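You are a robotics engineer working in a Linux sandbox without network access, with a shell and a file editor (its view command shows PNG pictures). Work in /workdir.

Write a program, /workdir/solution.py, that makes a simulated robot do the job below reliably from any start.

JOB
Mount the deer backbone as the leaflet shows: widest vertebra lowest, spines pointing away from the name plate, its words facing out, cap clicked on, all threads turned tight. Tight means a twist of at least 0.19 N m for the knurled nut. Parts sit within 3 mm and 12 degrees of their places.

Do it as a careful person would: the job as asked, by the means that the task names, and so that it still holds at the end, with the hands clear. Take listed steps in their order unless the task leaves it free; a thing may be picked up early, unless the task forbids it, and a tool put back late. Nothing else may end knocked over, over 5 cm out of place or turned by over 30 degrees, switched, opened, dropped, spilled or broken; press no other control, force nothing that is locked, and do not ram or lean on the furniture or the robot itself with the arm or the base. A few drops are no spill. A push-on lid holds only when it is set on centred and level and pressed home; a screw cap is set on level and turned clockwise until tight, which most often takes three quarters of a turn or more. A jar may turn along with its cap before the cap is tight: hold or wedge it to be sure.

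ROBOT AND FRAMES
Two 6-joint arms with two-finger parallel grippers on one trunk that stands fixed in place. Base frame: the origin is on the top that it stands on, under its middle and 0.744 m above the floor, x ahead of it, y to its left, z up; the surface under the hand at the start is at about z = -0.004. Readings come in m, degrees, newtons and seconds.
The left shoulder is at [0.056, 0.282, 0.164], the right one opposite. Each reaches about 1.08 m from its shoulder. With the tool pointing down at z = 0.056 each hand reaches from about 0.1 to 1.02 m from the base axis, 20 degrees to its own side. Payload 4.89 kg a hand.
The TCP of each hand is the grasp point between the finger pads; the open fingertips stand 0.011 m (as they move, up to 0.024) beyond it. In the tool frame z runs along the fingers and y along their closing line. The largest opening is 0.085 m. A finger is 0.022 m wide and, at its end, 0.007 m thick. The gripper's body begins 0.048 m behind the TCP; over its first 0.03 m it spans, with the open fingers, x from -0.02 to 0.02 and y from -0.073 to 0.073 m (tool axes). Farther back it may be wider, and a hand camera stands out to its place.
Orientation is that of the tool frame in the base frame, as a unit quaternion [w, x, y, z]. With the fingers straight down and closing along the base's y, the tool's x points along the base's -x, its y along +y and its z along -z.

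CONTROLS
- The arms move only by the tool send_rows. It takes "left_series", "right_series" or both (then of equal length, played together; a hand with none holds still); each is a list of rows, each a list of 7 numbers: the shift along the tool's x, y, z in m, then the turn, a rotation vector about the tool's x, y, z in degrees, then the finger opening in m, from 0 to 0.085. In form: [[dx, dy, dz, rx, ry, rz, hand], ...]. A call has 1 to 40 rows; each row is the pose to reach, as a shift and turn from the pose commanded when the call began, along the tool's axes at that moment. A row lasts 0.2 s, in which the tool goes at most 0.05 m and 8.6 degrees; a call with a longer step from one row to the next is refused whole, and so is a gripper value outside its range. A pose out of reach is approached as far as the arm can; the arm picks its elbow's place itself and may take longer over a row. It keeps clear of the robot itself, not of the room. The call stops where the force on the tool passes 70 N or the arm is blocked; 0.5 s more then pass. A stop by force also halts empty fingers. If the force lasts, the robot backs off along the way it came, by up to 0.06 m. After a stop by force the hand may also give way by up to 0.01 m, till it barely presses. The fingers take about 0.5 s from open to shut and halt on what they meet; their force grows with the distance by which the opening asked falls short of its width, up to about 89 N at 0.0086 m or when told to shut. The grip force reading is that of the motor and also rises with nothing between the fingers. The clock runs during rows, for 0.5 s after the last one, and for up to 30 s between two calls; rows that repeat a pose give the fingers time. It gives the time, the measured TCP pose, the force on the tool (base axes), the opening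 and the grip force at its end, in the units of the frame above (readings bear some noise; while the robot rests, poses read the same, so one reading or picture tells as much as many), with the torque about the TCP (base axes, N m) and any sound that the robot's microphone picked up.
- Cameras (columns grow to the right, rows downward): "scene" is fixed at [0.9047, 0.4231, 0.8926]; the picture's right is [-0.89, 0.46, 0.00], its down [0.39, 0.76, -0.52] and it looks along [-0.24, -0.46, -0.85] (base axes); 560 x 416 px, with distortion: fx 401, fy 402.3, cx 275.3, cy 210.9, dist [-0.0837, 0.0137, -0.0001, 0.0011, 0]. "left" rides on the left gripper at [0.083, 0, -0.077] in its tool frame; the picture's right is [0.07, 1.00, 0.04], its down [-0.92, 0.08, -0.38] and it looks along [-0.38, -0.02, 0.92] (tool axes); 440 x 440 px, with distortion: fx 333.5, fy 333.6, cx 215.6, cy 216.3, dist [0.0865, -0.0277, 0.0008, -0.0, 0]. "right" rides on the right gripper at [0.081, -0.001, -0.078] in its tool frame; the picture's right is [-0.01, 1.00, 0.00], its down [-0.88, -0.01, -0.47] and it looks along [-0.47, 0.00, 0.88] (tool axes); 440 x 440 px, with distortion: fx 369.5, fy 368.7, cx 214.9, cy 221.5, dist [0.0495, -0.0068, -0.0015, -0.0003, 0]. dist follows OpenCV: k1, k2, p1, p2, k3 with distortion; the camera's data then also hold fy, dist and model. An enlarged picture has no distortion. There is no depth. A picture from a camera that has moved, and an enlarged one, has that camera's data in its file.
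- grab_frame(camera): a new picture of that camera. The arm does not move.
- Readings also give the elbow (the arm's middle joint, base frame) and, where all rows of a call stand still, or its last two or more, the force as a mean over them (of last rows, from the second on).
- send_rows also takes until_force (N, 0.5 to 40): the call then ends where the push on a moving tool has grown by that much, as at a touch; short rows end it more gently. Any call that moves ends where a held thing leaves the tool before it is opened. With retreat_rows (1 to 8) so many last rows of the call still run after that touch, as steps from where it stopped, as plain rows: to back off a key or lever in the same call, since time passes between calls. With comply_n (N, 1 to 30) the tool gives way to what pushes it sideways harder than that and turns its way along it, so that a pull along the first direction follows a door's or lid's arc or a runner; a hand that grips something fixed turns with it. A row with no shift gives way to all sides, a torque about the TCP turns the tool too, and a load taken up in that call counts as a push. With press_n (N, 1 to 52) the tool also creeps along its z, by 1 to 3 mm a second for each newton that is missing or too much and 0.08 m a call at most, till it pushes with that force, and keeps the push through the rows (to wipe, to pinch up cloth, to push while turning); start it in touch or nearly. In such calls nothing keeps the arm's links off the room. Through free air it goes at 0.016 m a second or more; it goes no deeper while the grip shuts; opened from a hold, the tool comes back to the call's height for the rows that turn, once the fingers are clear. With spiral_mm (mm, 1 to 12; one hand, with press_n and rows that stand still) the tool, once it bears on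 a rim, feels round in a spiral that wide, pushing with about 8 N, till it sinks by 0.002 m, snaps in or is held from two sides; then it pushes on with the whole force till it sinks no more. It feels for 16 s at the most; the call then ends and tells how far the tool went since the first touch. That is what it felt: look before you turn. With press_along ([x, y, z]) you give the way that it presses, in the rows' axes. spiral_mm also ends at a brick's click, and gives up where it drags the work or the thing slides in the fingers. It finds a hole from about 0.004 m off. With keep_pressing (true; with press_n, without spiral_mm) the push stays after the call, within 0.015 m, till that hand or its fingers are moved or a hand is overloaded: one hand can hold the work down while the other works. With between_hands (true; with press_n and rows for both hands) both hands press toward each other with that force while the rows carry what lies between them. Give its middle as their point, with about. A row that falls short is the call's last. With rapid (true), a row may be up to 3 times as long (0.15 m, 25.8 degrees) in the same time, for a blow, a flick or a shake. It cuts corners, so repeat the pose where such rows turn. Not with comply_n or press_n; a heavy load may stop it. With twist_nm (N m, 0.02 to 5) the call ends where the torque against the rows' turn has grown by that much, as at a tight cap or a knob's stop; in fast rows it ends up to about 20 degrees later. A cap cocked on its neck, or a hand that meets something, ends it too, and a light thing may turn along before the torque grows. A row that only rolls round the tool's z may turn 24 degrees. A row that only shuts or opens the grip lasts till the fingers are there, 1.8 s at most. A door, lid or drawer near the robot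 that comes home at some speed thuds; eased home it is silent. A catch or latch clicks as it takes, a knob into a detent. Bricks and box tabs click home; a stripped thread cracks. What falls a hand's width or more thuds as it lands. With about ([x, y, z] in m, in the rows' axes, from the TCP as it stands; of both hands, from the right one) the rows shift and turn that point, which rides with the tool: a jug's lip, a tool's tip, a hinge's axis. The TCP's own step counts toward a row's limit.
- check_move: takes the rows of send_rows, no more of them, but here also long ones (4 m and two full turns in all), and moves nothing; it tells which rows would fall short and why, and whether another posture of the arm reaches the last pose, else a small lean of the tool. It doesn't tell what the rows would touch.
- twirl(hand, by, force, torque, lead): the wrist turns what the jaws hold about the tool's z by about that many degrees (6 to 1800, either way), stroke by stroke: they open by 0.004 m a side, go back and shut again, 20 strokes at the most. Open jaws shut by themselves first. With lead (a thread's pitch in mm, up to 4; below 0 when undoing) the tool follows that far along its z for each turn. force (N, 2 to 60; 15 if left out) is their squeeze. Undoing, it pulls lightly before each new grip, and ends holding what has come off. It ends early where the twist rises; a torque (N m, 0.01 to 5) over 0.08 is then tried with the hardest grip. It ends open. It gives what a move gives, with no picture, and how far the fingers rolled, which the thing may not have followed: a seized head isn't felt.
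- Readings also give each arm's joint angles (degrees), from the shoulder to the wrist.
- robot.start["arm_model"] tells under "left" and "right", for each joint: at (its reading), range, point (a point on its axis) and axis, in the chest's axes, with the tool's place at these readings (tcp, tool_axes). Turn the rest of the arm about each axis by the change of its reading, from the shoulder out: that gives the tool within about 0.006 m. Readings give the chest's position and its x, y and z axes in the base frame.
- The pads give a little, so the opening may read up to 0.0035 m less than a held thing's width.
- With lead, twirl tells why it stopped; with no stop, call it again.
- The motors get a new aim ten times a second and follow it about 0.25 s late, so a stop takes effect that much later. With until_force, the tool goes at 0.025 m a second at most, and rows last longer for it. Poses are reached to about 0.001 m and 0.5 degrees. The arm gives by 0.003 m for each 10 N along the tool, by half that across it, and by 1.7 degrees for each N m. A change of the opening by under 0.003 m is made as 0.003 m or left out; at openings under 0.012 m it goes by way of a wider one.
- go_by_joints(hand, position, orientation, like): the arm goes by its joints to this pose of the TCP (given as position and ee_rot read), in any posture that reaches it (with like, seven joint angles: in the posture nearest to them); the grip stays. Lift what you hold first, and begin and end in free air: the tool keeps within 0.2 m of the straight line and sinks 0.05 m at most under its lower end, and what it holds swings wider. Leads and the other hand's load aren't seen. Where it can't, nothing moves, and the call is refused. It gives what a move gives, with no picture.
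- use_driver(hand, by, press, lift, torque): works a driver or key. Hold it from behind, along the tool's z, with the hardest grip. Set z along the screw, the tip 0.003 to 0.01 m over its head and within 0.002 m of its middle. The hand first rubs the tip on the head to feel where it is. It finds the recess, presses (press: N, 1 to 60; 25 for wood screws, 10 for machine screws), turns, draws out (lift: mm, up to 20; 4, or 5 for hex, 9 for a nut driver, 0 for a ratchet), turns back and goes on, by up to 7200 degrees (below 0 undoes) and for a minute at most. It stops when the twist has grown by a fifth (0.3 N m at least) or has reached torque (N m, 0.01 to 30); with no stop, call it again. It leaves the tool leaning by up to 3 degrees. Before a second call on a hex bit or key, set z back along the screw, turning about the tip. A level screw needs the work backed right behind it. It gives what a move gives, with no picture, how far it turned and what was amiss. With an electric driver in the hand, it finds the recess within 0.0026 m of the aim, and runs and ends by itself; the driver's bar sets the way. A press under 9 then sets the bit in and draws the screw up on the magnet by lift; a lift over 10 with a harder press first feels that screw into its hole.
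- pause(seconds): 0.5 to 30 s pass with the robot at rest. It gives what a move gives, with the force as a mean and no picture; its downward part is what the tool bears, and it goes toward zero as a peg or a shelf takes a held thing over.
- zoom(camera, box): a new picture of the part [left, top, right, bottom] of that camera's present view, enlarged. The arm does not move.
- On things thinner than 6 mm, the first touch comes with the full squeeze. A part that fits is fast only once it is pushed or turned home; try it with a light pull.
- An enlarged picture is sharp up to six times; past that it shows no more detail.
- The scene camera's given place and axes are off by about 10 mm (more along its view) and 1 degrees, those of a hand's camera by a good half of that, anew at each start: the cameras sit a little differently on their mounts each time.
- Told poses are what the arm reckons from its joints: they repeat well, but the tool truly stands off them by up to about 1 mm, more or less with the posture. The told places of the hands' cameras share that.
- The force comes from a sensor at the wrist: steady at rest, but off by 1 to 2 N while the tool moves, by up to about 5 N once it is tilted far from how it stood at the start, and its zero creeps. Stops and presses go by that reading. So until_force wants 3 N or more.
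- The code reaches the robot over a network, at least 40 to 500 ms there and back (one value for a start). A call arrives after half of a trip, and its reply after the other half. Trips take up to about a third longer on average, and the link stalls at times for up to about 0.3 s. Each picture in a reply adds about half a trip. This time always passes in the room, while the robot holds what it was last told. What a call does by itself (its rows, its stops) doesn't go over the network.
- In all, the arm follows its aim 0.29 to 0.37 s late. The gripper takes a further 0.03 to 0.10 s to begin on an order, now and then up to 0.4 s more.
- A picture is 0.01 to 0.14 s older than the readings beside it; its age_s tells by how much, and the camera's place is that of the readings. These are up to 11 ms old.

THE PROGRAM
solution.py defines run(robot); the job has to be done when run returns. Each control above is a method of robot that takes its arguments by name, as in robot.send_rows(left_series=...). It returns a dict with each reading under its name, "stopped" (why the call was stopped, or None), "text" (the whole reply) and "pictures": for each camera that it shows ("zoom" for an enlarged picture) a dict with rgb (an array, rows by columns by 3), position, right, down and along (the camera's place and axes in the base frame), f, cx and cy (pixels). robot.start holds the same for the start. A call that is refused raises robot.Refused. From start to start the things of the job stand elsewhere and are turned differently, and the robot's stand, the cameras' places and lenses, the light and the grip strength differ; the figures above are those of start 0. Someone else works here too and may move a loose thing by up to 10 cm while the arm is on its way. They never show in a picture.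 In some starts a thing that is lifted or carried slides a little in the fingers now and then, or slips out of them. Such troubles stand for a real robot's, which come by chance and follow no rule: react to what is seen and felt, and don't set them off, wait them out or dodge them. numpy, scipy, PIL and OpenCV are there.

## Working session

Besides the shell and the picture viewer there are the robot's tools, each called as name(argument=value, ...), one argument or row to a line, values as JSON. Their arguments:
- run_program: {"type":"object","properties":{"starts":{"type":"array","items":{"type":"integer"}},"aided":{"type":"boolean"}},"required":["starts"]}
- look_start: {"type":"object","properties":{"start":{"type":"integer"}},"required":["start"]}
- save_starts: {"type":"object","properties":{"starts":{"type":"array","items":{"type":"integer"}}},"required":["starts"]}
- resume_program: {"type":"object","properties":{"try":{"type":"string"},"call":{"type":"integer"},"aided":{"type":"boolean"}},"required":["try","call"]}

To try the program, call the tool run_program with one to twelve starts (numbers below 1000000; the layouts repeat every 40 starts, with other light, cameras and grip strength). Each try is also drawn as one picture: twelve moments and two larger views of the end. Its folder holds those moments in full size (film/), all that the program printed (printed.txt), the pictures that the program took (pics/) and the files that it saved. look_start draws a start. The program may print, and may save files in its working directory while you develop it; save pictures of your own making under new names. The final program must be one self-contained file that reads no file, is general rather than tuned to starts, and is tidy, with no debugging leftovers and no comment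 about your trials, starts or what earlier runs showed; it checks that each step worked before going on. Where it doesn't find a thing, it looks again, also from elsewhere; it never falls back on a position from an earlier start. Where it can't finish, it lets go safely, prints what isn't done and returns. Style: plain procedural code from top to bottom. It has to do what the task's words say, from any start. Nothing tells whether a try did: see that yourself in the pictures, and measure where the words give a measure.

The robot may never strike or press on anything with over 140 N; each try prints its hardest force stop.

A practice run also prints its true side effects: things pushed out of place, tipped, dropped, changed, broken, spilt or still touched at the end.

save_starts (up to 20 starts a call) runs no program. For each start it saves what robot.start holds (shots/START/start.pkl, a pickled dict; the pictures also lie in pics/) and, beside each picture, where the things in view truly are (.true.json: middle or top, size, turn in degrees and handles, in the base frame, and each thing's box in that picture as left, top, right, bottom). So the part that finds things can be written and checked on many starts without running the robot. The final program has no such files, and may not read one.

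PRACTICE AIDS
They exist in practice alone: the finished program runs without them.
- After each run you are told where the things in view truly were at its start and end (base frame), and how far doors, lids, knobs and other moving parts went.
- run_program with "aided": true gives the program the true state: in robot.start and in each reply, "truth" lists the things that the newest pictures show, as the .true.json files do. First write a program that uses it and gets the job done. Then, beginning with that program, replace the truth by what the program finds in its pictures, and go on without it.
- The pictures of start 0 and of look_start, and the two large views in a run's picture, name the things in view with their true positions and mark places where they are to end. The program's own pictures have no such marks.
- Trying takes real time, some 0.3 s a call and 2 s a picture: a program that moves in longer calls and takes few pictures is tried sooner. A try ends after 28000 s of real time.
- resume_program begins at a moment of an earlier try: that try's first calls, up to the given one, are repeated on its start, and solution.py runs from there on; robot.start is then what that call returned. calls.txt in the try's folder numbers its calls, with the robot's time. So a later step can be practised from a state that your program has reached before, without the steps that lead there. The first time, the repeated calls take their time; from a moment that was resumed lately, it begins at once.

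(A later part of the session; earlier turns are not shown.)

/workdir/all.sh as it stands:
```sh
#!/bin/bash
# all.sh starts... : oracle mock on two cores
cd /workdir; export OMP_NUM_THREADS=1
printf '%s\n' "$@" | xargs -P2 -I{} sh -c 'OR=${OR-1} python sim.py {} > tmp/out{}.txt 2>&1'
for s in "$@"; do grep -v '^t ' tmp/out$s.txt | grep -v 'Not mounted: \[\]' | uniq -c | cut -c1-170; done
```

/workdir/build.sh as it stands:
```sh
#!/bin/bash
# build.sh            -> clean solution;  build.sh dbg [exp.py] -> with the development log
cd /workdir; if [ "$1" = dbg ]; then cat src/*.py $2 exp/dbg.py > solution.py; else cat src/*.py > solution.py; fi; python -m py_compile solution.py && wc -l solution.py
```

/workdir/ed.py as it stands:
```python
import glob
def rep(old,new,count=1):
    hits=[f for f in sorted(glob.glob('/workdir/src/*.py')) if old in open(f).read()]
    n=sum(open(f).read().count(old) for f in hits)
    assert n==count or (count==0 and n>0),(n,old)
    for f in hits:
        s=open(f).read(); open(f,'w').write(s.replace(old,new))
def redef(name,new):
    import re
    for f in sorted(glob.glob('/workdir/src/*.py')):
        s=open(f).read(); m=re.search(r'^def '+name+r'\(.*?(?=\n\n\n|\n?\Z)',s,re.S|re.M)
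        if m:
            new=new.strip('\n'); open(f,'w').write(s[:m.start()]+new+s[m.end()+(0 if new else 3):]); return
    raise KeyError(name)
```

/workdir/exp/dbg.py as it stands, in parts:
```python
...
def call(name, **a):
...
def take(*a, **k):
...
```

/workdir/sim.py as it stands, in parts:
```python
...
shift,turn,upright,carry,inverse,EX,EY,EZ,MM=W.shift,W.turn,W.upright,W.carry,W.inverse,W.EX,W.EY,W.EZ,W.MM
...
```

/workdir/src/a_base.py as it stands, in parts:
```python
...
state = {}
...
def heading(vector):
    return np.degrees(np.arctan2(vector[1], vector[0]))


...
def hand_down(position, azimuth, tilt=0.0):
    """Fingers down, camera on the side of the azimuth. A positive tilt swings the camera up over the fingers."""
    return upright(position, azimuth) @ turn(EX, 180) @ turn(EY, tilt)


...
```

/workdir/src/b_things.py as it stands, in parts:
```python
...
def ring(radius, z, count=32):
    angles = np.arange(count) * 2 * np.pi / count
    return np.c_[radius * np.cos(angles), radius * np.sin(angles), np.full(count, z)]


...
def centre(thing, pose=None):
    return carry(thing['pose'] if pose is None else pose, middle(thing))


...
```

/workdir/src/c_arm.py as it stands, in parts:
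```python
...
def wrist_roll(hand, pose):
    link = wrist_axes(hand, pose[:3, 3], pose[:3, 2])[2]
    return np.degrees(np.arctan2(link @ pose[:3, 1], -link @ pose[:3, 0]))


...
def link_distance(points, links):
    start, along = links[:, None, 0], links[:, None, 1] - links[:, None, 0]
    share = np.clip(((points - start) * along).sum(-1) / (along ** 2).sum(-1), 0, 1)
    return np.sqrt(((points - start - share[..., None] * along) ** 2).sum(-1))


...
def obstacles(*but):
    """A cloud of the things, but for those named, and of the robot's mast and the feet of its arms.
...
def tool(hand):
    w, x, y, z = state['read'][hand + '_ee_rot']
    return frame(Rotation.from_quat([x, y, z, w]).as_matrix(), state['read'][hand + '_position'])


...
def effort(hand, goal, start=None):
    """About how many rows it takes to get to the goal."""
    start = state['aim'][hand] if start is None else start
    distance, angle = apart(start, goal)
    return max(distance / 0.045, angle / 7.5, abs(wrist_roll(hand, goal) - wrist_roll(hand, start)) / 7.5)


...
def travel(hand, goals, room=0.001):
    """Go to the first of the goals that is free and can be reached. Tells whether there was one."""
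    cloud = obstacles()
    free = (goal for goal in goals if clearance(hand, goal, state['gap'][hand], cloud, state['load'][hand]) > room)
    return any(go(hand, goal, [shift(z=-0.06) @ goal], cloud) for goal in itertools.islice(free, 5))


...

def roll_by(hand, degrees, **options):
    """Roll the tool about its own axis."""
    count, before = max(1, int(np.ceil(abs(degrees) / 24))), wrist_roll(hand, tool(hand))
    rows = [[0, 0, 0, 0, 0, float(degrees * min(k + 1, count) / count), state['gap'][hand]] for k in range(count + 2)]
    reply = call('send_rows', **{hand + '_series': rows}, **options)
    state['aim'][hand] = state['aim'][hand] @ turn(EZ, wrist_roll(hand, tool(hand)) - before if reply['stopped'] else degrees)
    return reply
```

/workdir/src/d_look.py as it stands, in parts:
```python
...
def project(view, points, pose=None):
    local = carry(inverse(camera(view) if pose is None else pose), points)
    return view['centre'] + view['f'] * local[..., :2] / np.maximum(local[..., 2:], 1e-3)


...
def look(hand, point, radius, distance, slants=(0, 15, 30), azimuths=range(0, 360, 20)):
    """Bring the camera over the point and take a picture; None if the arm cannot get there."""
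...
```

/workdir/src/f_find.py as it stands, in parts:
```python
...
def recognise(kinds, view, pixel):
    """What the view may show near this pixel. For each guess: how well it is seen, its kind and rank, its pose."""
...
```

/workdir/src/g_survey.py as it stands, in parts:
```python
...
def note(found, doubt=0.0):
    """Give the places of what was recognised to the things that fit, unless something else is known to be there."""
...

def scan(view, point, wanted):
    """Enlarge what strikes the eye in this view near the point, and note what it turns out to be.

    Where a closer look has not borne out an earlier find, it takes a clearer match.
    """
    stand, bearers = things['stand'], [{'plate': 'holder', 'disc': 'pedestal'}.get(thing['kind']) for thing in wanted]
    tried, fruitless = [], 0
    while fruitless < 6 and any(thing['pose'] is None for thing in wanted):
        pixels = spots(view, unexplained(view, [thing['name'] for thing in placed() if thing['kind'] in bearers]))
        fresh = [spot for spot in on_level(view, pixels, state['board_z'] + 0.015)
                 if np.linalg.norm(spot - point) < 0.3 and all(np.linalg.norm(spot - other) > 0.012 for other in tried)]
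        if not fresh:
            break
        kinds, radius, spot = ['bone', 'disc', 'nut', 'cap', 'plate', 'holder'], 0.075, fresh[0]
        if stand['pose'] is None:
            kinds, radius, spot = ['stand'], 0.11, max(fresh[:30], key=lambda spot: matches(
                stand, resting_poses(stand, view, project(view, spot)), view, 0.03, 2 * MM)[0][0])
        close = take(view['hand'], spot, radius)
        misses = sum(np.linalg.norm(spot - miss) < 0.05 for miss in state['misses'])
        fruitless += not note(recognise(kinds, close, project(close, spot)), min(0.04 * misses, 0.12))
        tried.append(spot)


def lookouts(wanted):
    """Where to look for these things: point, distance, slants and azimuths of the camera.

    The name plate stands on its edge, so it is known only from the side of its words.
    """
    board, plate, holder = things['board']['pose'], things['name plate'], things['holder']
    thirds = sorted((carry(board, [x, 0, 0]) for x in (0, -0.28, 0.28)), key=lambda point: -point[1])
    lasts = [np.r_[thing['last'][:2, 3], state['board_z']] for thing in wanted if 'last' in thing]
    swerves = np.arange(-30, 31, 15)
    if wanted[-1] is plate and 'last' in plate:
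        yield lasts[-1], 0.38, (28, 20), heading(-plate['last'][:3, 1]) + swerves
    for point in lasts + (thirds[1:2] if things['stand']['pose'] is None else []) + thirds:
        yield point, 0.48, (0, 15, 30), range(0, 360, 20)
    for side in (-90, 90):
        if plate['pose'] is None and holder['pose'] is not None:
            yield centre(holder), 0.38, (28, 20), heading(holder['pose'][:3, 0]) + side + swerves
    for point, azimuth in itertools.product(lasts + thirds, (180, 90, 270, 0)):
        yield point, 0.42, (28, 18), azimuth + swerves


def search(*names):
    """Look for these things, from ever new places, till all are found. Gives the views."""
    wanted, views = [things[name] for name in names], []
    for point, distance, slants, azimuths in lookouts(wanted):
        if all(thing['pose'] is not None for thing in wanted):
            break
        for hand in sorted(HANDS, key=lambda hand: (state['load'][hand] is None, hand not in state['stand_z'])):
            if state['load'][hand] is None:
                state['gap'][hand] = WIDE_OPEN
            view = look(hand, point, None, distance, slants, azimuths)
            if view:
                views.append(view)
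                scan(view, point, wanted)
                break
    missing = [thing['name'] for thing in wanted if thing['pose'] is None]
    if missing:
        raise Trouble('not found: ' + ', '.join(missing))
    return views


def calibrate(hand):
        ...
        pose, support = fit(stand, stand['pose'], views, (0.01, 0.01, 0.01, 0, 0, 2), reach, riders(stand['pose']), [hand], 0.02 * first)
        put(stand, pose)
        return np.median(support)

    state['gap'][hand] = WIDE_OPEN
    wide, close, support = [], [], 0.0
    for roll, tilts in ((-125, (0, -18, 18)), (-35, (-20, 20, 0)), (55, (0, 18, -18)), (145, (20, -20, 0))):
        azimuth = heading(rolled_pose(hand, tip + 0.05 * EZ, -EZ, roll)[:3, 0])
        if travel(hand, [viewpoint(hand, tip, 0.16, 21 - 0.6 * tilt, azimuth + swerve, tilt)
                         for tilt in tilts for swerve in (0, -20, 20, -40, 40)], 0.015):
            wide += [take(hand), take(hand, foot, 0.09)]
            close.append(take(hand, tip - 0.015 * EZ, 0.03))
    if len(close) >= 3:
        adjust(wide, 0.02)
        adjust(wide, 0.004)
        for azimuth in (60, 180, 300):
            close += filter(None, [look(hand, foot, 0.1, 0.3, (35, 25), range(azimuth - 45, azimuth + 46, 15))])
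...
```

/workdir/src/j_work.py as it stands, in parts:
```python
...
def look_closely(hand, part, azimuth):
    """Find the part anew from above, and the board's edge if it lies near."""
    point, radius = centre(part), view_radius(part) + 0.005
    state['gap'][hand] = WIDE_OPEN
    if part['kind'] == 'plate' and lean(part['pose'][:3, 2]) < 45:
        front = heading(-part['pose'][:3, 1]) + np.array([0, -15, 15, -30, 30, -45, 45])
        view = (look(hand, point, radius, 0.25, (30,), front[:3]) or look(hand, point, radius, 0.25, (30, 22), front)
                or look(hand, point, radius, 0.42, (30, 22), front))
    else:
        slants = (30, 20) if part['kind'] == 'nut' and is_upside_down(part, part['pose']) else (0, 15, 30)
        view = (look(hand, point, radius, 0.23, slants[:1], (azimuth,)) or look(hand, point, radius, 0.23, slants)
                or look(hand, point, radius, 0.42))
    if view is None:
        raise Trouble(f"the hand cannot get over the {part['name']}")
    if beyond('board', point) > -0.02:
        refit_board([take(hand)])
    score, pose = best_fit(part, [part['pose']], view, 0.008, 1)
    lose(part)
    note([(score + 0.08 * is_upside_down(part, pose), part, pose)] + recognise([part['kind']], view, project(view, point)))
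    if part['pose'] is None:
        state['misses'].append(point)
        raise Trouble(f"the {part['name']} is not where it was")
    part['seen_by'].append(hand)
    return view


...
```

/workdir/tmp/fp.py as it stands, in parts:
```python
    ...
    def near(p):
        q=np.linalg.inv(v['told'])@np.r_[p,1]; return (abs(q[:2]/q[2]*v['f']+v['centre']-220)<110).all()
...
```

```bash
cd /workdir && export OMP_NUM_THREADS=1; grep -v ' \. [lr] ' runs/031_start125/log.txt | awk '/try_mounting name plate/{f=1} f' | grep -v "search \|= search" | sed 's/  */ /g' | cut -c1-200 | head -42; echo; grep -B5 -m1 TROUBLE runs/031_start133/log.txt | sed 's/  */ /g'| cut -c1-200; grep -c leant runs/031*/log.txt
```

```text
 929.0 c524 try_mounting name plate
 929.0 c524 make_plan name plate
 929.0 c524 moving_plan name plate <0.0 0.0 0.0 y0.0 l0.0> <function make_plan.<locals>.mounting_cost at 0x7fd919b73600>
 929.0 c524 = moving_plan {cost=5.3220 hand=right grasp={pose=<-0.0 6.7 33.1 y90.0 l148.0> width=0.0555 gap=0.0685 cost=0.3000 final=False} rest=<450.9 138.9 2.7 y180.0 l0.0>} cpu 3.7
 929.0 c524 = make_plan {cost=5.3220 hand=right grasp={pose=<-0.0 6.7 33.1 y90.0 l148.0> width=0.0555 gap=0.0685 cost=0.3000 final=False} rest=<450.9 138.9 2.7 y180.0 l0.0>} cpu 4.6
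 929.0 c524 look_closely right name plate -12.9311
 935.6 c526 fit name plate [182] <607.5 -20.5 4.8 y-102.9 l0.0> -> <606.5 -19.1 5.1 y-101.3 l0.3> [0.71]
 935.6 c526 fit name plate [182] <606.5 -19.2 5.1 y-101.3 l0.0> -> <606.4 -19.3 5.2 y-101.4 l0.0> [0.71]
 935.6 c526 recognise [plate] view182 [219.2181, 222.1475]
 935.6 c526 = recognise [[0.0457 plate3 <618.7 -25.9 4.0 y84.9 l90.0>]] cpu 1.1
 935.6 c526 TROUBLE the name plate is not where it was
 935.6 c526 TROUBLE the name plate is not where it was
 935.6 c526 try_mounting name plate
 943.0 c529 scan view183 [0.6063, -0.0184, 0.0027] [name plate]
 943.0 c530 recognise [bone disc nut cap ..] view184 [219.7161, 218.5205]
 943.0 c530 = recognise [[0.1130 bone3 <555.5 -21.9 19.9 y31.0 l32.5>] [0.2701 disc3 <613.7 2.6 7.9 y1.9 l0.0>] [0.3613 nut3 <609.4 -5.9 8.0 y90.6 l56.1>] [0.2418 cap3 <617.7 8.6 12.8 y-7.2 l90.0>] ..
 943.0 c531 recognise [bone disc nut cap ..] view185 [219.9938, 218.6259]
 943.0 c531 = recognise [[0.0994 bone3 <532.5 23.0 33.9 y-82.0 l90.3>] [0.1206 disc3 <558.5 89.2 5.8 y1.7 l0.0>] [0.1088 nut3 <553.7 80.4 5.5 y179.1 l31.0>] [0.4215 cap3 <551.3 81.0 27.8 y-0.2 l7.2>] 
 943.0 c532 recognise [bone disc nut cap ..] view186 [219.4272, 218.2639]
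 943.0 c532 = recognise [[0.1648 bone3 <719.0 126.1 8.9 y-98.9 l42.2>] [0.1517 disc3 <745.4 118.5 1.0 y-1.1 l4.7>] [0.1987 nut3 <742.9 121.7 2.7 y64.8 l49.7>] [0.1327 cap3 <726.1 69.3 15.6 y-175.9 l76
 943.0 c533 recognise [bone disc nut cap ..] view187 [256.7891, 217.0466]
 943.0 c533 = recognise [[0.1443 bone3 <786.7 150.5 25.7 y23.5 l94.9>] [0.2025 disc3 <780.3 142.3 -2.3 y-6.2 l0.0>] [0.1589 nut3 <749.3 130.9 -1.5 y65.0 l51.9>] [0.2988 cap3 <743.5 143.9 15.9 y-19.8 l
 943.0 c534 recognise [bone disc nut cap ..] view188 [217.7637, 216.5526]
 943.0 c534 = recognise [[0.1905 bone3 <734.0 126.4 7.6 y18.0 l36.0>] [0.2083 disc3 <762.7 118.8 6.5 y59.5 l23.0>] [0.1660 nut3 <749.0 130.5 -1.7 y66.3 l52.3>] [0.1141 cap3 <752.5 124.8 22.2 y-7.0 l90
 943.0 c535 recognise [bone disc nut cap ..] view189 [153.6395, 217.8011]
 943.0 c535 = recognise [[0.1682 bone3 <649.2 -237.0 7.9 y129.7 l36.7>] [0.1173 disc3 <672.5 -297.3 -2.3 y0.2 l0.0>] [0.1321 nut3 <662.4 -285.1 6.7 y85.1 l55.3>] [0.1062 cap3 <633.8 -270.5 30.1 y164.5
 943.0 c535 = scan None cpu 19.0
 966.0 c537 scan view190 [0.6063, -0.0184, 0.0027] [name plate]
 966.0 c538 recognise [bone disc nut cap ..] view191 [220.0403, 222.1367]
 966.0 c538 = recognise [[0.2295 bone3 <596.3 -10.9 33.2 y-96.7 l88.6>] [0.1914 bone0 <596.3 -1.3 32.1 y-106.8 l90.9>] [0.2243 bone1 <592.1 -7.1 32.1 y-97.2 l88.7>] [0.2270 bone2 <591.4 -11.1 33.0 y-9
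 966.0 c539 recognise [bone disc nut cap ..] view192 [219.2817, 221.7801]
 966.0 c539 = recognise [[0.0412 bone3 <544.6 -25.9 15.9 y29.4 l91.2>] [0.1335 disc3 <602.1 -39.4 11.1 y-116.8 l25.9>] [0.4783 nut3 <609.9 -39.0 17.2 y-101.3 l90.0>] [0.2866 cap3 <601.1 -50.9 10.2 y16
 966.0 c540 recognise [bone disc nut cap ..] view193 [214.918, 222.1766]
 966.0 c540 = recognise [[0.1517 bone3 <700.8 206.7 32.7 y66.4 l91.2>] [0.0656 disc3 <686.5 224.8 12.7 y-58.7 l0.0>] [0.1902 nut3 <693.1 221.2 15.2 y79.2 l84.8>] [0.3509 cap3 <699.8 230.6 10.5 y-102.4
 966.0 c541 recognise [bone disc nut cap ..] view194 [219.2923, 221.8818]
 966.0 c541 = recognise [[0.1435 bone3 <550.7 65.5 34.4 y-98.0 l93.0>] [0.1314 disc3 <557.7 83.6 3.8 y-1.6 l19.6>] [0.1400 nut3 <557.2 93.7 8.6 y3.8 l54.4>] [0.4469 cap3 <565.9 77.4 40.0 y1.7 l0.0>] .
 966.0 c542 recognise [bone disc nut cap ..] view195 [217.8306, 220.754]
 966.0 c542 = recognise [[0.0859 bone3 <619.4 -127.9 7.5 y78.9 l90.0>] [0.0552 disc3 <639.8 -126.8 -2.8 y2.2 l0.0>] [0.1090 nut3 <619.6 -147.2 3.3 y81.2 l90.0>] [0.0814 cap3 <623.6 -151.7 -0.1 y78.6 l
 966.0 c543 recognise [bone disc nut cap ..] view196 [217.12, 220.0598]
 966.0 c543 = recognise [[0.0927 bone3 <643.8 -258.7 23.5 y-112.3 l88.0>] [0.0457 disc3 <603.4 -307.1 -1.2 y-1.2 l0.0>] [0.1279 nut3 <590.4 -293.5 3.8 y79.8 l90.0>] [0.0783 cap3 <592.5 -305.9 0.3 y78.
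 966.0 c543 = scan None cpu 26.3
 995.4 c545 scan view197 [0.5373, 0.1622, 0.0027] [name plate]

 891.4 c483 . r 16 {'twist_nm': 0.07} <429.0 86.9 254.5 y118.2 l179.9> g22.4/26.4 G 41.8 F [-2.4, 0.4, -0.5] Q -0.14 stopped in row 13 (right hand): the torque grew by the amount asked; t 
 892.8 c484 . r 3 <428.9 86.9 254.5 y124.5 l179.9> g22.4/26.4 G 42.2 F [-0.2, 0.3, 0.0] Q 0.21 
 894.1 c485 . r 1 <428.9 86.9 254.5 y123.9 l179.9> g36.4/37.0 G 0.2 F [-0.5, 0.0, 0.3] Q 0.0 
 895.3 c486 . r 1 <428.9 86.9 254.5 y123.9 l179.9> g47.4/47.5 G 0.0 F [-0.5, 0.0, 0.2] Q -0.01 
 896.7 c487 . r 3 <428.8 86.8 299.8 y123.9 l179.8> g47.4/47.5 G 0.3 F [-0.7, -0.3, 0.0] Q 0.0 
 896.7 c487 TROUBLE the arm fell short of its goal
runs/031_start125/log.txt:0
runs/031_start128/log.txt:0
runs/031_start129/log.txt:0
runs/031_start130/log.txt:0
runs/031_start131/log.txt:0
runs/031_start133/log.txt:0
```

```bash
cd /workdir && export OMP_NUM_THREADS=1; grep "look_closely [lr][a-z]* name\|fit name plate" runs/031_start125/log.txt | sed 's/  */ /g' | cut -c1-130 | sed -n '4,12p'; python lv.py 031_125 181 182 183 184 190 191 p
```

```text
 1134.5 c596 look_closely right name plate -11.2182
 1150.8 c599 fit name plate [241] <598.3 -18.7 5.9 y-101.2 l0.0> -> <600.2 -20.9 5.9 y-103.4 l1.0> [0.38]
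 1150.8 c599 fit name plate [241] <599.9 -20.8 5.9 y-103.4 l0.0> -> <600.4 -20.9 5.8 y-104.9 l0.0> [0.37]
 1157.1 c603 look_closely right name plate -11.3189
 1173.0 c606 fit name plate [244] <599.3 -20.9 3.3 y-101.3 l0.0> -> <595.6 -20.1 3.3 y-101.8 l0.0> [0.06]
 1173.0 c606 fit name plate [244] <595.6 -20.1 3.3 y-101.8 l0.0> -> <595.5 -20.1 3.2 y-101.5 l0.0> [0.06]
 1179.2 c610 look_closely right name plate -11.3936
 1195.0 c613 fit name plate [247] <599.4 -20.7 3.1 y-101.4 l0.0> -> <600.3 -26.1 3.2 y-103.2 l0.7> [0.24]
 1195.0 c613 fit name plate [247] <600.1 -26.1 3.2 y-103.2 l0.0> -> <600.0 -27.7 3.1 y-105.0 l0.0> [0.26]
```

View /workdir/tmp/m.png

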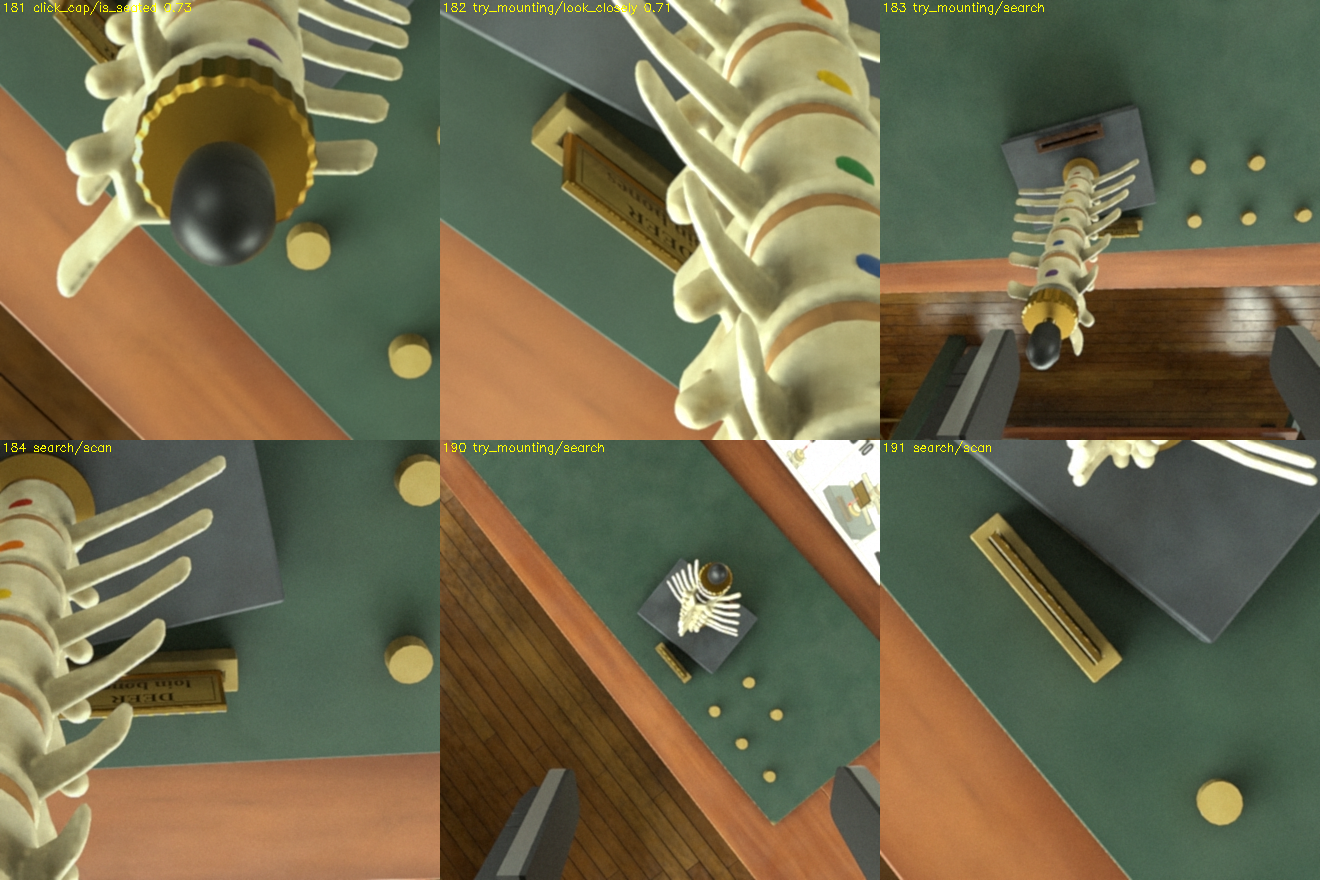

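```bash
cd /workdir && export OMP_NUM_THREADS=1 && PYTHONPATH=. python - <<'E'
from ed import *
redef('roll_by','''def roll_by(hand, degrees, **options):
    """Roll the tool about its own axis."""
    count, aim = max(1, int(np.ceil(abs(degrees) / 24))), state['aim'][hand]
    rows = [[0, 0, 0, 0, 0, float(degrees * min(k + 1, count) / count), state['gap'][hand]] for k in range(count + 2)]
    reply = call('send_rows', **{hand + '_series': rows}, **options)
    state['aim'][hand] = aim @ turn(EZ, wrist_roll(hand, tool(hand)) - wrist_roll(hand, aim))
    return reply
''')
redef('viewpoint','''def eye_at(point, distance, slant, azimuth):
    """The place at this distance from the point, this many degrees off straight above it."""
    return point + carry(turn(EZ, azimuth) @ turn(EY, slant), distance * EZ)


def viewpoint(hand, eye, azimuth, tilt):
    """The tool pose that puts the camera at the eye."""
    attitude = hand_down((0, 0, 0), azimuth, tilt)
    return shift(*(eye - (attitude @ state['mount'][hand] @ state['correction'][hand])[:3, 3])) @ attitude


def hidden_share(point, eye, cloud):
    """How much of what lies close round the point is hidden from the eye by the taller things of the cloud."""
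    tall = cloud[cloud[:, 2] > point[2] + 0.03]
    rays = np.array([[eye, point + offset] for offset in (np.zeros(3), *ring(0.025, 0, 8))])
    return np.mean((link_distance(tall[:, :3], rays) - tall[:, 3]).min(1) < 4 * MM)
''')
redef('look','''def look(hand, point, radius, distance, slants=(0, 15, 30), azimuths=range(0, 360, 20), most_hidden=1.0):
    """Bring the camera over the point and take a picture; None if the arm cannot get there."""
    cloud = obstacles()
    for slant, tilt in itertools.product(slants, (22, 12)):
        eyes = {azimuth: eye_at(point, distance, slant, azimuth) for azimuth in azimuths}
        poses = [viewpoint(hand, eye, azimuth, tilt - slant) for azimuth, eye in eyes.items()
                 if hidden_share(point, eye, cloud) <= most_hidden]
        poses.sort(key=lambda pose: effort(hand, pose) + abs(wrist_roll(hand, pose)) / 90)
        if travel(hand, poses, 0.012):
            return take(hand, point if radius else None, radius)
    return None
''')
rep("viewpoint(hand, tip, 0.16, 21 - 0.6 * tilt, azimuth + swerve, tilt)","viewpoint(hand, eye_at(tip, 0.16, 21 - 0.6 * tilt, azimuth + swerve), azimuth + swerve, tilt)")
rep("""        front = heading(-part['pose'][:3, 1]) + np.array([0, -15, 15, -30, 30, -45, 45])
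        view = (look(hand, point, radius, 0.25, (30,), front[:3]) or look(hand, point, radius, 0.25, (30, 22), front)
                or look(hand, point, radius, 0.42, (30, 22), front))
""","""        front = heading(-part['pose'][:3, 1]) + np.array([0, -15, 15, -30, 30, -45, 45, -55, 55])
        options = [(0.25, (30,), front[:3]), (0.25, (30, 22), front[:7]), (0.42, (30, 22), front[:7]), (0.42, (35,), front)]
""")
rep("""        view = (look(hand, point, radius, 0.23, slants[:1], (azimuth,)) or look(hand, point, radius, 0.23, slants)
                or look(hand, point, radius, 0.42))
""","""        options = [(0.23, slants[:1], (azimuth,)), (0.23, slants), (0.42,)]
    views = (look(hand, point, radius, *option, most_hidden=share) for share in (0.15, 0.35, 1.0) for option in options)
    view = next(filter(None, views), None)
""")
rep("""        yield lasts[-1], 0.38, (28, 20), heading(-plate['last'][:3, 1]) + swerves
""","""        yield lasts[-1], 0.42, (28, 20), heading(-plate['last'][:3, 1]) + 1.5 * swerves
""")
rep("""yield centre(holder), 0.38, (28, 20), heading(holder['pose'][:3, 0]) + side + swerves""","""yield centre(holder), 0.42, (28, 20), heading(holder['pose'][:3, 0]) + side + 1.5 * swerves""")
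rep("""    for point, distance, slants, azimuths in lookouts(wanted):""","""    for point, *lookout in lookouts(wanted):""")
rep("""            view = look(hand, point, None, distance, slants, azimuths)
""","""            view = look(hand, point, None, *lookout, most_hidden=0.25) or look(hand, point, None, *lookout)
""")
E
grep -n "viewpoint\|look(" mock.py sim.py dev.py | head; python lv.py 031_125 239 240 241 242 243 244; python res.py 031_125 524
```

```text
2367 solution.py
['cap'] lost []
```

View /workdir/tmp/m.png

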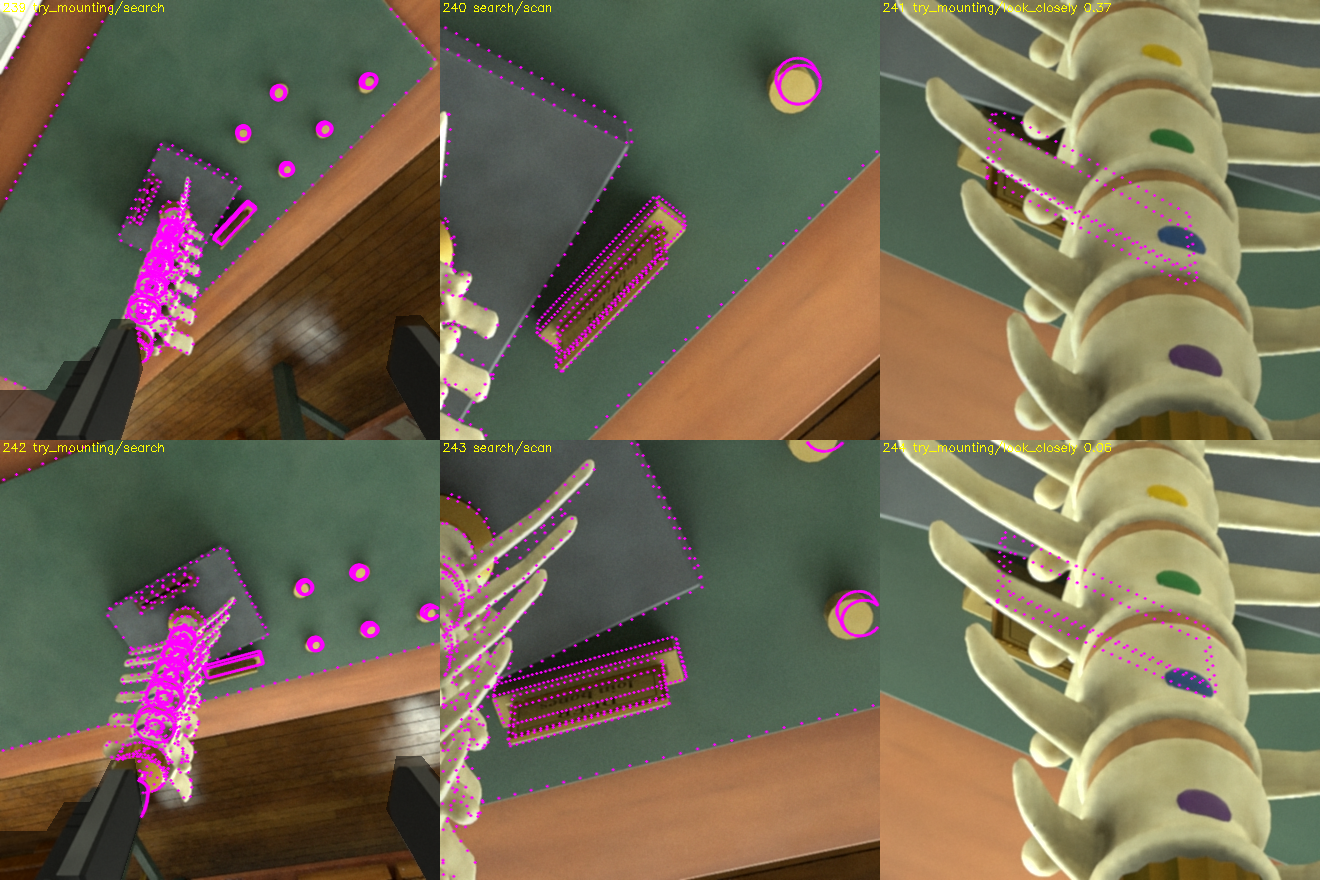

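resume_program(
  try="031_start125",
  call=524,
)

```text
start 125: the program ran to its end; ended at 1054 s after 58 calls; force stops 0; side effects: none; picture: runs/032_start125/film.png
truly, at the start (base frame, m): slate specimen stand middle [0.532, -0.033, 0.12], turned -91.0 degrees; loin vertebra middle [0.428, -0.458, 0.015], turned -73.0 degrees; cork disc middle [0.626, 0.075, 0.011], turned -93.0 degrees; loin vertebra middle [0.55, -0.315, 0.014], turned -9.0 degrees; cork disc middle [0.637, 0.135, 0.011], turned 62.0 degrees; loin vertebra middle [0.513, -0.491, 0.014], turned 88.0 degrees; cork disc middle [0.648, 0.196, 0.011], turned -80.0 degrees; loin vertebra middle [0.441, -0.251, 0.014], turned 46.0 degrees; cork disc middle [0.559, 0.089, 0.011], turned -80.0 degrees; loin vertebra middle [0.385, -0.082, 0.013], turned -167.0 degrees; cork disc middle [0.572, 0.143, 0.011], turned -125.0 degrees; loin vertebra middle [0.347, -0.171, 0.013], turned -110.0 degrees; name plate middle [0.606, -0.018, 0.017], turned -101.0 degrees; knurled nut middle [0.484, 0.099, 0.007], turned 56.0 degrees; acorn cap middle [0.618, 0.296, -0.001], turned 99.0 degrees; backbone project board middle [0.483, -0.112, 0.001], turned 79.0 degrees
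truly, at the end (base frame, m): slate specimen stand middle [0.533, -0.034, 0.12], turned -91.0 degrees; loin vertebra middle [0.546, -0.033, 0.045], turned -90.0 degrees; cork disc middle [0.533, -0.034, 0.094], turned -109.0 degrees; loin vertebra middle [0.547, -0.034, 0.078], turned -93.0 degrees; cork disc middle [0.533, -0.034, 0.156], turned 43.0 degrees; loin vertebra middle [0.547, -0.034, 0.11], turned -91.0 degrees; cork disc middle [0.533, -0.034, 0.186], turned -90.0 degrees; loin vertebra middle [0.547, -0.033, 0.141], turned -91.0 degrees; cork disc middle [0.533, -0.034, 0.062], turned -100.0 degrees; loin vertebra middle [0.548, -0.034, 0.171], turned -92.0 degrees; cork disc middle [0.533, -0.034, 0.126], turned -136.0 degrees; loin vertebra middle [0.549, -0.034, 0.201], turned -91.0 degrees; name plate middle [0.493, -0.033, 0.037], turned -91.0 degrees; knurled nut middle [0.533, -0.034, 0.219], turned -97.0 degrees; acorn cap middle [0.533, -0.034, 0.24], turned -147.0 degrees
The backbone is mounted.
t 1053.8 calls 57 views 16 cpu 22
```

```bash
cd /workdir && export OMP_NUM_THREADS=1 && PYTHONPATH=. python - <<'E'
from ed import *
rep('''def scan(view, point, wanted):''','''def misses_near(point):
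    """How often a close look near this point has not shown what was expected."""
    return sum(np.linalg.norm(point - miss) < 0.05 for miss in state['misses'])


def scan(view, point, wanted):''')
rep("""        misses = sum(np.linalg.norm(spot - miss) < 0.05 for miss in state['misses'])
        fruitless += not note(recognise(kinds, close, project(close, spot)), min(0.04 * misses, 0.12))
""","""        fruitless += not note(recognise(kinds, close, project(close, spot)), min(0.04 * misses_near(spot), 0.12))
""")
rep("""    views = (look(hand, point, radius, *option, most_hidden=share) for share in (0.15, 0.35, 1.0) for option in options)
""","""    first = misses_near(point) % len(options)
    views = (look(hand, point, radius, *option, most_hidden=share)
             for share in (0.15, 0.35, 1.0) for option in options[first:] + options[:first])
""")
rep('''"""Find the part anew from above, and the board's edge if it lies near."""''','''"""Find the part anew from above, after a miss from elsewhere. Find the board's edge too, if it lies near."""''')
E
./build.sh && timeout 500 ./all.sh 5 14 && ./build.sh dbg && cp -r src old/src14
```

```text
2240 solution.py
      1   SIM leaflet at [0.08 0.02]
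      1   SIM released plate from 0.0 up [-0.  0.  1.]
      1   SIM leaflet at [0.   0.01]
      1 The backbone is mounted.
      1 START 5 sim time 918 calls 365 pics 184 cpu 57.2 on 14 leaflet [0.   0.01]
      1 The backbone is mounted.
      1 START 14 sim time 852 calls 334 pics 176 cpu 52.5 on 14 leaflet [0. 0.]
2359 solution.py
```

run_program(
  starts=[134,135,136,138,139,142],
)

```text
start 134: the program ran to its end; ended at 1056 s after 543 calls; force stops 0; side effects: none; picture: runs/033_start134/film.png
truly, at the start (base frame, m): slate specimen stand middle [0.263, -0.025, 0.121], turned -75.0 degrees; loin vertebra middle [0.628, -0.128, 0.014], turned -170.0 degrees; cork disc middle [0.355, 0.202, 0.01], turned 114.0 degrees; loin vertebra middle [0.63, -0.272, 0.013], turned -59.0 degrees; cork disc middle [0.312, 0.249, 0.01], turned -64.0 degrees; loin vertebra middle [0.719, -0.167, 0.013], turned 37.0 degrees; cork disc middle [0.272, 0.297, 0.01], turned 135.0 degrees; loin vertebra middle [0.438, -0.205, 0.012], turned -82.0 degrees; cork disc middle [0.301, 0.157, 0.01], turned -67.0 degrees; loin vertebra middle [0.49, -0.325, 0.012], turned -75.0 degrees; cork disc middle [0.264, 0.206, 0.01], turned 116.0 degrees; loin vertebra middle [0.519, -0.021, 0.011], turned -77.0 degrees; name plate middle [0.421, 0.156, 0.015], turned -34.0 degrees; knurled nut middle [0.4, 0.016, 0.006], turned 113.0 degrees; acorn cap middle [0.217, 0.169, 0.006], turned -158.0 degrees; backbone leaflet middle [0.148, -0.229, 0.123], turned 130.0 degrees
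truly, at the end (base frame, m): slate specimen stand middle [0.263, -0.025, 0.121], turned -76.0 degrees; loin vertebra middle [0.276, -0.022, 0.044], turned -76.0 degrees; cork disc middle [0.264, -0.025, 0.127], turned 73.0 degrees; loin vertebra middle [0.277, -0.023, 0.078], turned -79.0 degrees; cork disc middle [0.263, -0.025, 0.158], turned -103.0 degrees; loin vertebra middle [0.277, -0.021, 0.111], turned -76.0 degrees; cork disc middle [0.263, -0.025, 0.189], turned 107.0 degrees; loin vertebra middle [0.278, -0.021, 0.143], turned -76.0 degrees; cork disc middle [0.263, -0.025, 0.061], turned -79.0 degrees; loin vertebra middle [0.278, -0.021, 0.174], turned -75.0 degrees; cork disc middle [0.263, -0.025, 0.095], turned 75.0 degrees; loin vertebra middle [0.279, -0.021, 0.203], turned -76.0 degrees; name plate middle [0.224, -0.035, 0.036], turned -76.0 degrees; knurled nut middle [0.263, -0.025, 0.222], turned 79.0 degrees; acorn cap middle [0.263, -0.025, 0.244], turned 147.0 degrees; backbone leaflet middle [0.151, -0.228, 0.123], turned 130.0 degrees
Trouble: the vertebra 5 is not where it was
The backbone is mounted.
t 1055.7 calls 543 views 191 cpu 172

start 135: the program ran to its end; ended at 1191 s after 612 calls; force stops 0; side effects: none; picture: runs/033_start135/film.png
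truly, at the start (base frame, m): slate specimen stand middle [0.433, -0.049, 0.131], turned 80.0 degrees; loin vertebra middle [0.515, -0.481, 0.022], turned 36.0 degrees; cork disc middle [0.639, 0.117, 0.018], turned 88.0 degrees; loin vertebra middle [0.657, -0.024, 0.021], turned 125.0 degrees; cork disc middle [0.642, 0.178, 0.018], turned 75.0 degrees; loin vertebra middle [0.658, -0.397, 0.021], turned 18.0 degrees; cork disc middle [0.644, 0.241, 0.018], turned 86.0 degrees; loin vertebra middle [0.489, -0.253, 0.02], turned 81.0 degrees; cork disc middle [0.572, 0.119, 0.018], turned 88.0 degrees; loin vertebra middle [0.636, -0.291, 0.02], turned -105.0 degrees; cork disc middle [0.575, 0.178, 0.018], turned 95.0 degrees; loin vertebra middle [0.598, -0.054, 0.019], turned -158.0 degrees; name plate middle [0.621, 0.026, 0.023], turned -88.0 degrees; knurled nut middle [0.519, 0.155, 0.014], turned -164.0 degrees; acorn cap middle [0.56, 0.298, 0.014], turned -44.0 degrees; backbone project board middle [0.527, -0.098, 0.007], turned 88.0 degrees
truly, at the end (base frame, m): slate specimen stand middle [0.433, -0.049, 0.131], turned 80.0 degrees; loin vertebra middle [0.42, -0.046, 0.053], turned 77.0 degrees; cork disc middle [0.433, -0.05, 0.104], turned 29.0 degrees; loin vertebra middle [0.419, -0.046, 0.087], turned 80.0 degrees; cork disc middle [0.434, -0.05, 0.169], turned 51.0 degrees; loin vertebra middle [0.419, -0.047, 0.12], turned 80.0 degrees; cork disc middle [0.433, -0.05, 0.2], turned 39.0 degrees; loin vertebra middle [0.418, -0.047, 0.153], turned 80.0 degrees; cork disc middle [0.433, -0.049, 0.07], turned 56.0 degrees; loin vertebra middle [0.417, -0.047, 0.184], turned 80.0 degrees; cork disc middle [0.433, -0.05, 0.137], turned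 71.0 degrees; loin vertebra middle [0.417, -0.046, 0.215], turned 79.0 degrees; name plate middle [0.474, -0.057, 0.045], turned 79.0 degrees; knurled nut middle [0.433, -0.049, 0.233], turned 27.0 degrees; acorn cap middle [0.433, -0.049, 0.256], turned 168.0 degrees
The backbone is mounted.
t 1190.4 calls 612 views 201 cpu 199

start 136: the program ran to its end; ended at 1325 s after 675 calls; force stops 0; side effects: none; picture: runs/033_start136/film.png
truly, at the start (base frame, m): slate specimen stand middle [0.247, 0.047, 0.136], turned 89.0 degrees; loin vertebra middle [0.552, -0.332, 0.024], turned -138.0 degrees; cork disc middle [0.383, 0.22, 0.02], turned 100.0 degrees; loin vertebra middle [0.651, -0.107, 0.023], turned 123.0 degrees; cork disc middle [0.343, 0.272, 0.02], turned 144.0 degrees; loin vertebra middle [0.425, -0.22, 0.023], turned -6.0 degrees; cork disc middle [0.304, 0.328, 0.02], turned 143.0 degrees; loin vertebra middle [0.458, -0.126, 0.022], turned 73.0 degrees; cork disc middle [0.322, 0.178, 0.02], turned -40.0 degrees; loin vertebra middle [0.768, -0.275, 0.022], turned -150.0 degrees; cork disc middle [0.285, 0.229, 0.02], turned -76.0 degrees; loin vertebra middle [0.494, -0.009, 0.021], turned -158.0 degrees; name plate middle [0.438, 0.123, 0.025], turned -52.0 degrees; knurled nut middle [0.348, 0.322, 0.016], turned -85.0 degrees; acorn cap middle [0.216, 0.296, 0.016], turned -48.0 degrees; backbone project board middle [0.424, -0.023, 0.009], turned 126.0 degrees
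truly, at the end (base frame, m): slate specimen stand middle [0.251, 0.049, 0.136], turned 89.0 degrees; loin vertebra middle [0.236, 0.049, 0.055], turned 89.0 degrees; cork disc middle [0.251, 0.05, 0.142], turned 72.0 degrees; loin vertebra middle [0.236, 0.05, 0.091], turned 88.0 degrees; loin vertebra middle [0.235, 0.05, 0.125], turned 88.0 degrees; loin vertebra middle [0.235, 0.049, 0.158], turned 90.0 degrees; loin vertebra middle [0.235, 0.049, 0.19], turned 88.0 degrees; loin vertebra middle [0.234, 0.05, 0.221], turned 86.0 degrees; name plate middle [0.293, 0.048, 0.047], turned 89.0 degrees; knurled nut middle [0.251, 0.049, 0.241], turned 2.0 degrees; acorn cap middle [0.251, 0.049, 0.264], turned -17.0 degrees; backbone leaflet middle [0.19, -0.225, 0.132], turned 132.0 degrees
Trouble: the vertebra 1 is not where it was
Trouble: there is no room for the fingers round the cork disc 5
Trouble: there is no room for the fingers round the cork disc 5
The backbone is mounted.
t 1324.7 calls 675 views 224 cpu 257

start 138: the program ran to its end; ended at 1099 s after 609 calls; force stops 0; side effects: none; picture: runs/033_start138/film.png
truly, at the start (base frame, m): slate specimen stand middle [0.459, -0.156, 0.132], turned 85.0 degrees; loin vertebra middle [0.465, -0.555, 0.019], turned -47.0 degrees; cork disc middle [0.672, 0.016, 0.015], turned -101.0 degrees; loin vertebra middle [0.655, -0.326, 0.018], turned 179.0 degrees; cork disc middle [0.679, 0.081, 0.015], turned -93.0 degrees; loin vertebra middle [0.613, -0.603, 0.018], turned -145.0 degrees; cork disc middle [0.682, 0.143, 0.015], turned -77.0 degrees; loin vertebra middle [0.404, -0.443, 0.017], turned 125.0 degrees; cork disc middle [0.603, 0.022, 0.015], turned 76.0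 degrees; loin vertebra middle [0.501, -0.362, 0.017], turned -125.0 degrees; cork disc middle [0.609, 0.089, 0.015], turned -90.0 degrees; loin vertebra middle [0.641, -0.176, 0.016], turned 2.0 degrees; name plate middle [0.648, -0.067, 0.02], turned -101.0 degrees; knurled nut middle [0.728, 0.073, 0.006], turned -107.0 degrees; acorn cap middle [0.521, 0.081, 0.011], turned -82.0 degrees; backbone leaflet middle [0.217, -0.12, 0.128], turned 83.0 degrees
truly, at the end (base frame, m): slate specimen stand middle [0.46, -0.156, 0.132], turned 85.0 degrees; loin vertebra middle [0.446, -0.154, 0.051], turned 85.0 degrees; cork disc middle [0.46, -0.156, 0.104], turned -116.0 degrees; loin vertebra middle [0.445, -0.154, 0.086], turned 83.0 degrees; cork disc middle [0.461, -0.156, 0.171], turned -129.0 degrees; loin vertebra middle [0.445, -0.154, 0.121], turned 84.0 degrees; cork disc middle [0.461, -0.156, 0.202], turned -107.0 degrees; loin vertebra middle [0.445, -0.155, 0.154], turned 85.0 degrees; cork disc middle [0.46, -0.156, 0.069], turned 82.0 degrees; loin vertebra middle [0.444, -0.155, 0.187], turned 85.0 degrees; cork disc middle [0.46, -0.156, 0.138], turned -130.0 degrees; loin vertebra middle [0.443, -0.154, 0.218], turned 85.0 degrees; name plate middle [0.503, -0.16, 0.043], turned 85.0 degrees; knurled nut middle [0.46, -0.156, 0.237], turned 149.0 degrees; acorn cap middle [0.46, -0.156, 0.26], turned 125.0 degrees; backbone leaflet middle [0.216, -0.12, 0.128], turned 83.0 degrees
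The backbone is mounted.
t 1098.8 calls 609 views 210 cpu 227

start 139: the program ran to its end; ended at 1073 s after 607 calls; force stops 0; side effects: none; picture: runs/033_start139/film.png
truly, at the start (base frame, m): slate specimen stand middle [0.511, -0.084, 0.124], turned 82.0 degrees; loin vertebra middle [0.54, -0.488, 0.015], turned 95.0 degrees; cork disc middle [0.584, 0.13, 0.011], turned 96.0 degrees; loin vertebra middle [0.656, -0.225, 0.014], turned 137.0 degrees; cork disc middle [0.577, 0.193, 0.011], turned 96.0 degrees; loin vertebra middle [0.502, -0.275, 0.014], turned 97.0 degrees; cork disc middle [0.571, 0.251, 0.011], turned 89.0 degrees; loin vertebra middle [0.642, -0.409, 0.014], turned -39.0 degrees; cork disc middle [0.516, 0.123, 0.011], turned 96.0 degrees; loin vertebra middle [0.388, -0.038, 0.013], turned -76.0 degrees; cork disc middle [0.51, 0.186, 0.011], turned 96.0 degrees; loin vertebra middle [0.602, -0.107, 0.013], turned 103.0 degrees; name plate middle [0.611, 0.053, 0.016], turned -70.0 degrees; knurled nut middle [0.4, -0.258, 0.007], turned -6.0 degrees; acorn cap middle [0.511, 0.29, 0.008], turned -151.0 degrees; backbone project board middle [0.5, -0.097, 0.0], turned 96.0 degrees
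truly, at the end (base frame, m): slate specimen stand middle [0.514, -0.084, 0.124], turned 83.0 degrees; loin vertebra middle [0.5, -0.082, 0.046], turned 82.0 degrees; cork disc middle [0.514, -0.084, 0.097], turned 61.0 degrees; loin vertebra middle [0.5, -0.082, 0.08], turned 80.0 degrees; cork disc middle [0.515, -0.084, 0.162], turned 69.0 degrees; loin vertebra middle [0.5, -0.082, 0.114], turned 83.0 degrees; cork disc middle [0.515, -0.084, 0.193], turned 50.0 degrees; loin vertebra middle [0.499, -0.082, 0.146], turned 83.0 degrees; cork disc middle [0.515, -0.084, 0.063], turned 78.0 degrees; loin vertebra middle [0.499, -0.082, 0.177], turned 82.0 degrees; cork disc middle [0.514, -0.085, 0.13], turned 67.0 degrees; loin vertebra middle [0.498, -0.082, 0.208], turned 81.0 degrees; name plate middle [0.556, -0.09, 0.038], turned 83.0 degrees; knurled nut middle [0.514, -0.084, 0.227], turned 113.0 degrees; acorn cap middle [0.514, -0.084, 0.249], turned 178.0 degrees
The backbone is mounted.
t 1072.9 calls 607 views 199 cpu 195

start 142: the program ran to its end; ended at 1184 s after 600 calls; force stops 0; side effects: none; picture: runs/033_start142/film.png
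truly, at the start (base frame, m): slate specimen stand middle [0.414, -0.214, 0.134], turned -72.0 degrees; loin vertebra middle [0.486, -0.443, 0.021], turned 16.0 degrees; cork disc middle [0.609, 0.118, 0.017], turned 128.0 degrees; loin vertebra middle [0.666, -0.11, 0.021], turned -14.0 degrees; cork disc middle [0.605, 0.181, 0.017], turned 126.0 degrees; loin vertebra middle [0.53, -0.357, 0.02], turned -170.0 degrees; cork disc middle [0.594, 0.244, 0.017], turned -69.0 degrees; loin vertebra middle [0.672, -0.521, 0.02], turned -95.0 degrees; cork disc middle [0.537, 0.11, 0.017], turned 96.0 degrees; loin vertebra middle [0.557, -0.107, 0.019], turned -12.0 degrees; cork disc middle [0.531, 0.173, 0.017], turned 80.0 degrees; loin vertebra middle [0.682, 0.005, 0.011], turned -19.0 degrees; name plate middle [0.591, 0.022, 0.022], turned -100.0 degrees; knurled nut middle [0.43, 0.087, 0.013], turned -153.0 degrees; acorn cap middle [0.497, 0.295, 0.014], turned -168.0 degrees; backbone leaflet middle [0.241, -0.259, 0.13], turned 97.0 degrees
truly, at the end (base frame, m): slate specimen stand middle [0.414, -0.213, 0.134], turned -73.0 degrees; loin vertebra middle [0.428, -0.209, 0.053], turned -73.0 degrees; cork disc middle [0.413, -0.213, 0.106], turned 92.0 degrees; loin vertebra middle [0.428, -0.21, 0.088], turned -75.0 degrees; cork disc middle [0.414, -0.214, 0.173], turned 91.0 degrees; loin vertebra middle [0.428, -0.209, 0.123], turned -74.0 degrees; cork disc middle [0.414, -0.213, 0.204], turned -122.0 degrees; loin vertebra middle [0.429, -0.209, 0.156], turned -75.0 degrees; cork disc middle [0.414, -0.214, 0.071], turned 66.0 degrees; loin vertebra middle [0.429, -0.209, 0.188], turned -73.0 degrees; cork disc middle [0.414, -0.213, 0.14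], turned 46.0 degrees; loin vertebra middle [0.43, -0.209, 0.22], turned -74.0 degrees; name plate middle [0.373, -0.225, 0.045], turned -74.0 degrees; knurled nut middle [0.414, -0.213, 0.239], turned 147.0 degrees; acorn cap middle [0.414, -0.213, 0.262], turned 130.0 degrees
The backbone is mounted.
t 1183.5 calls 600 views 207 cpu 215
```

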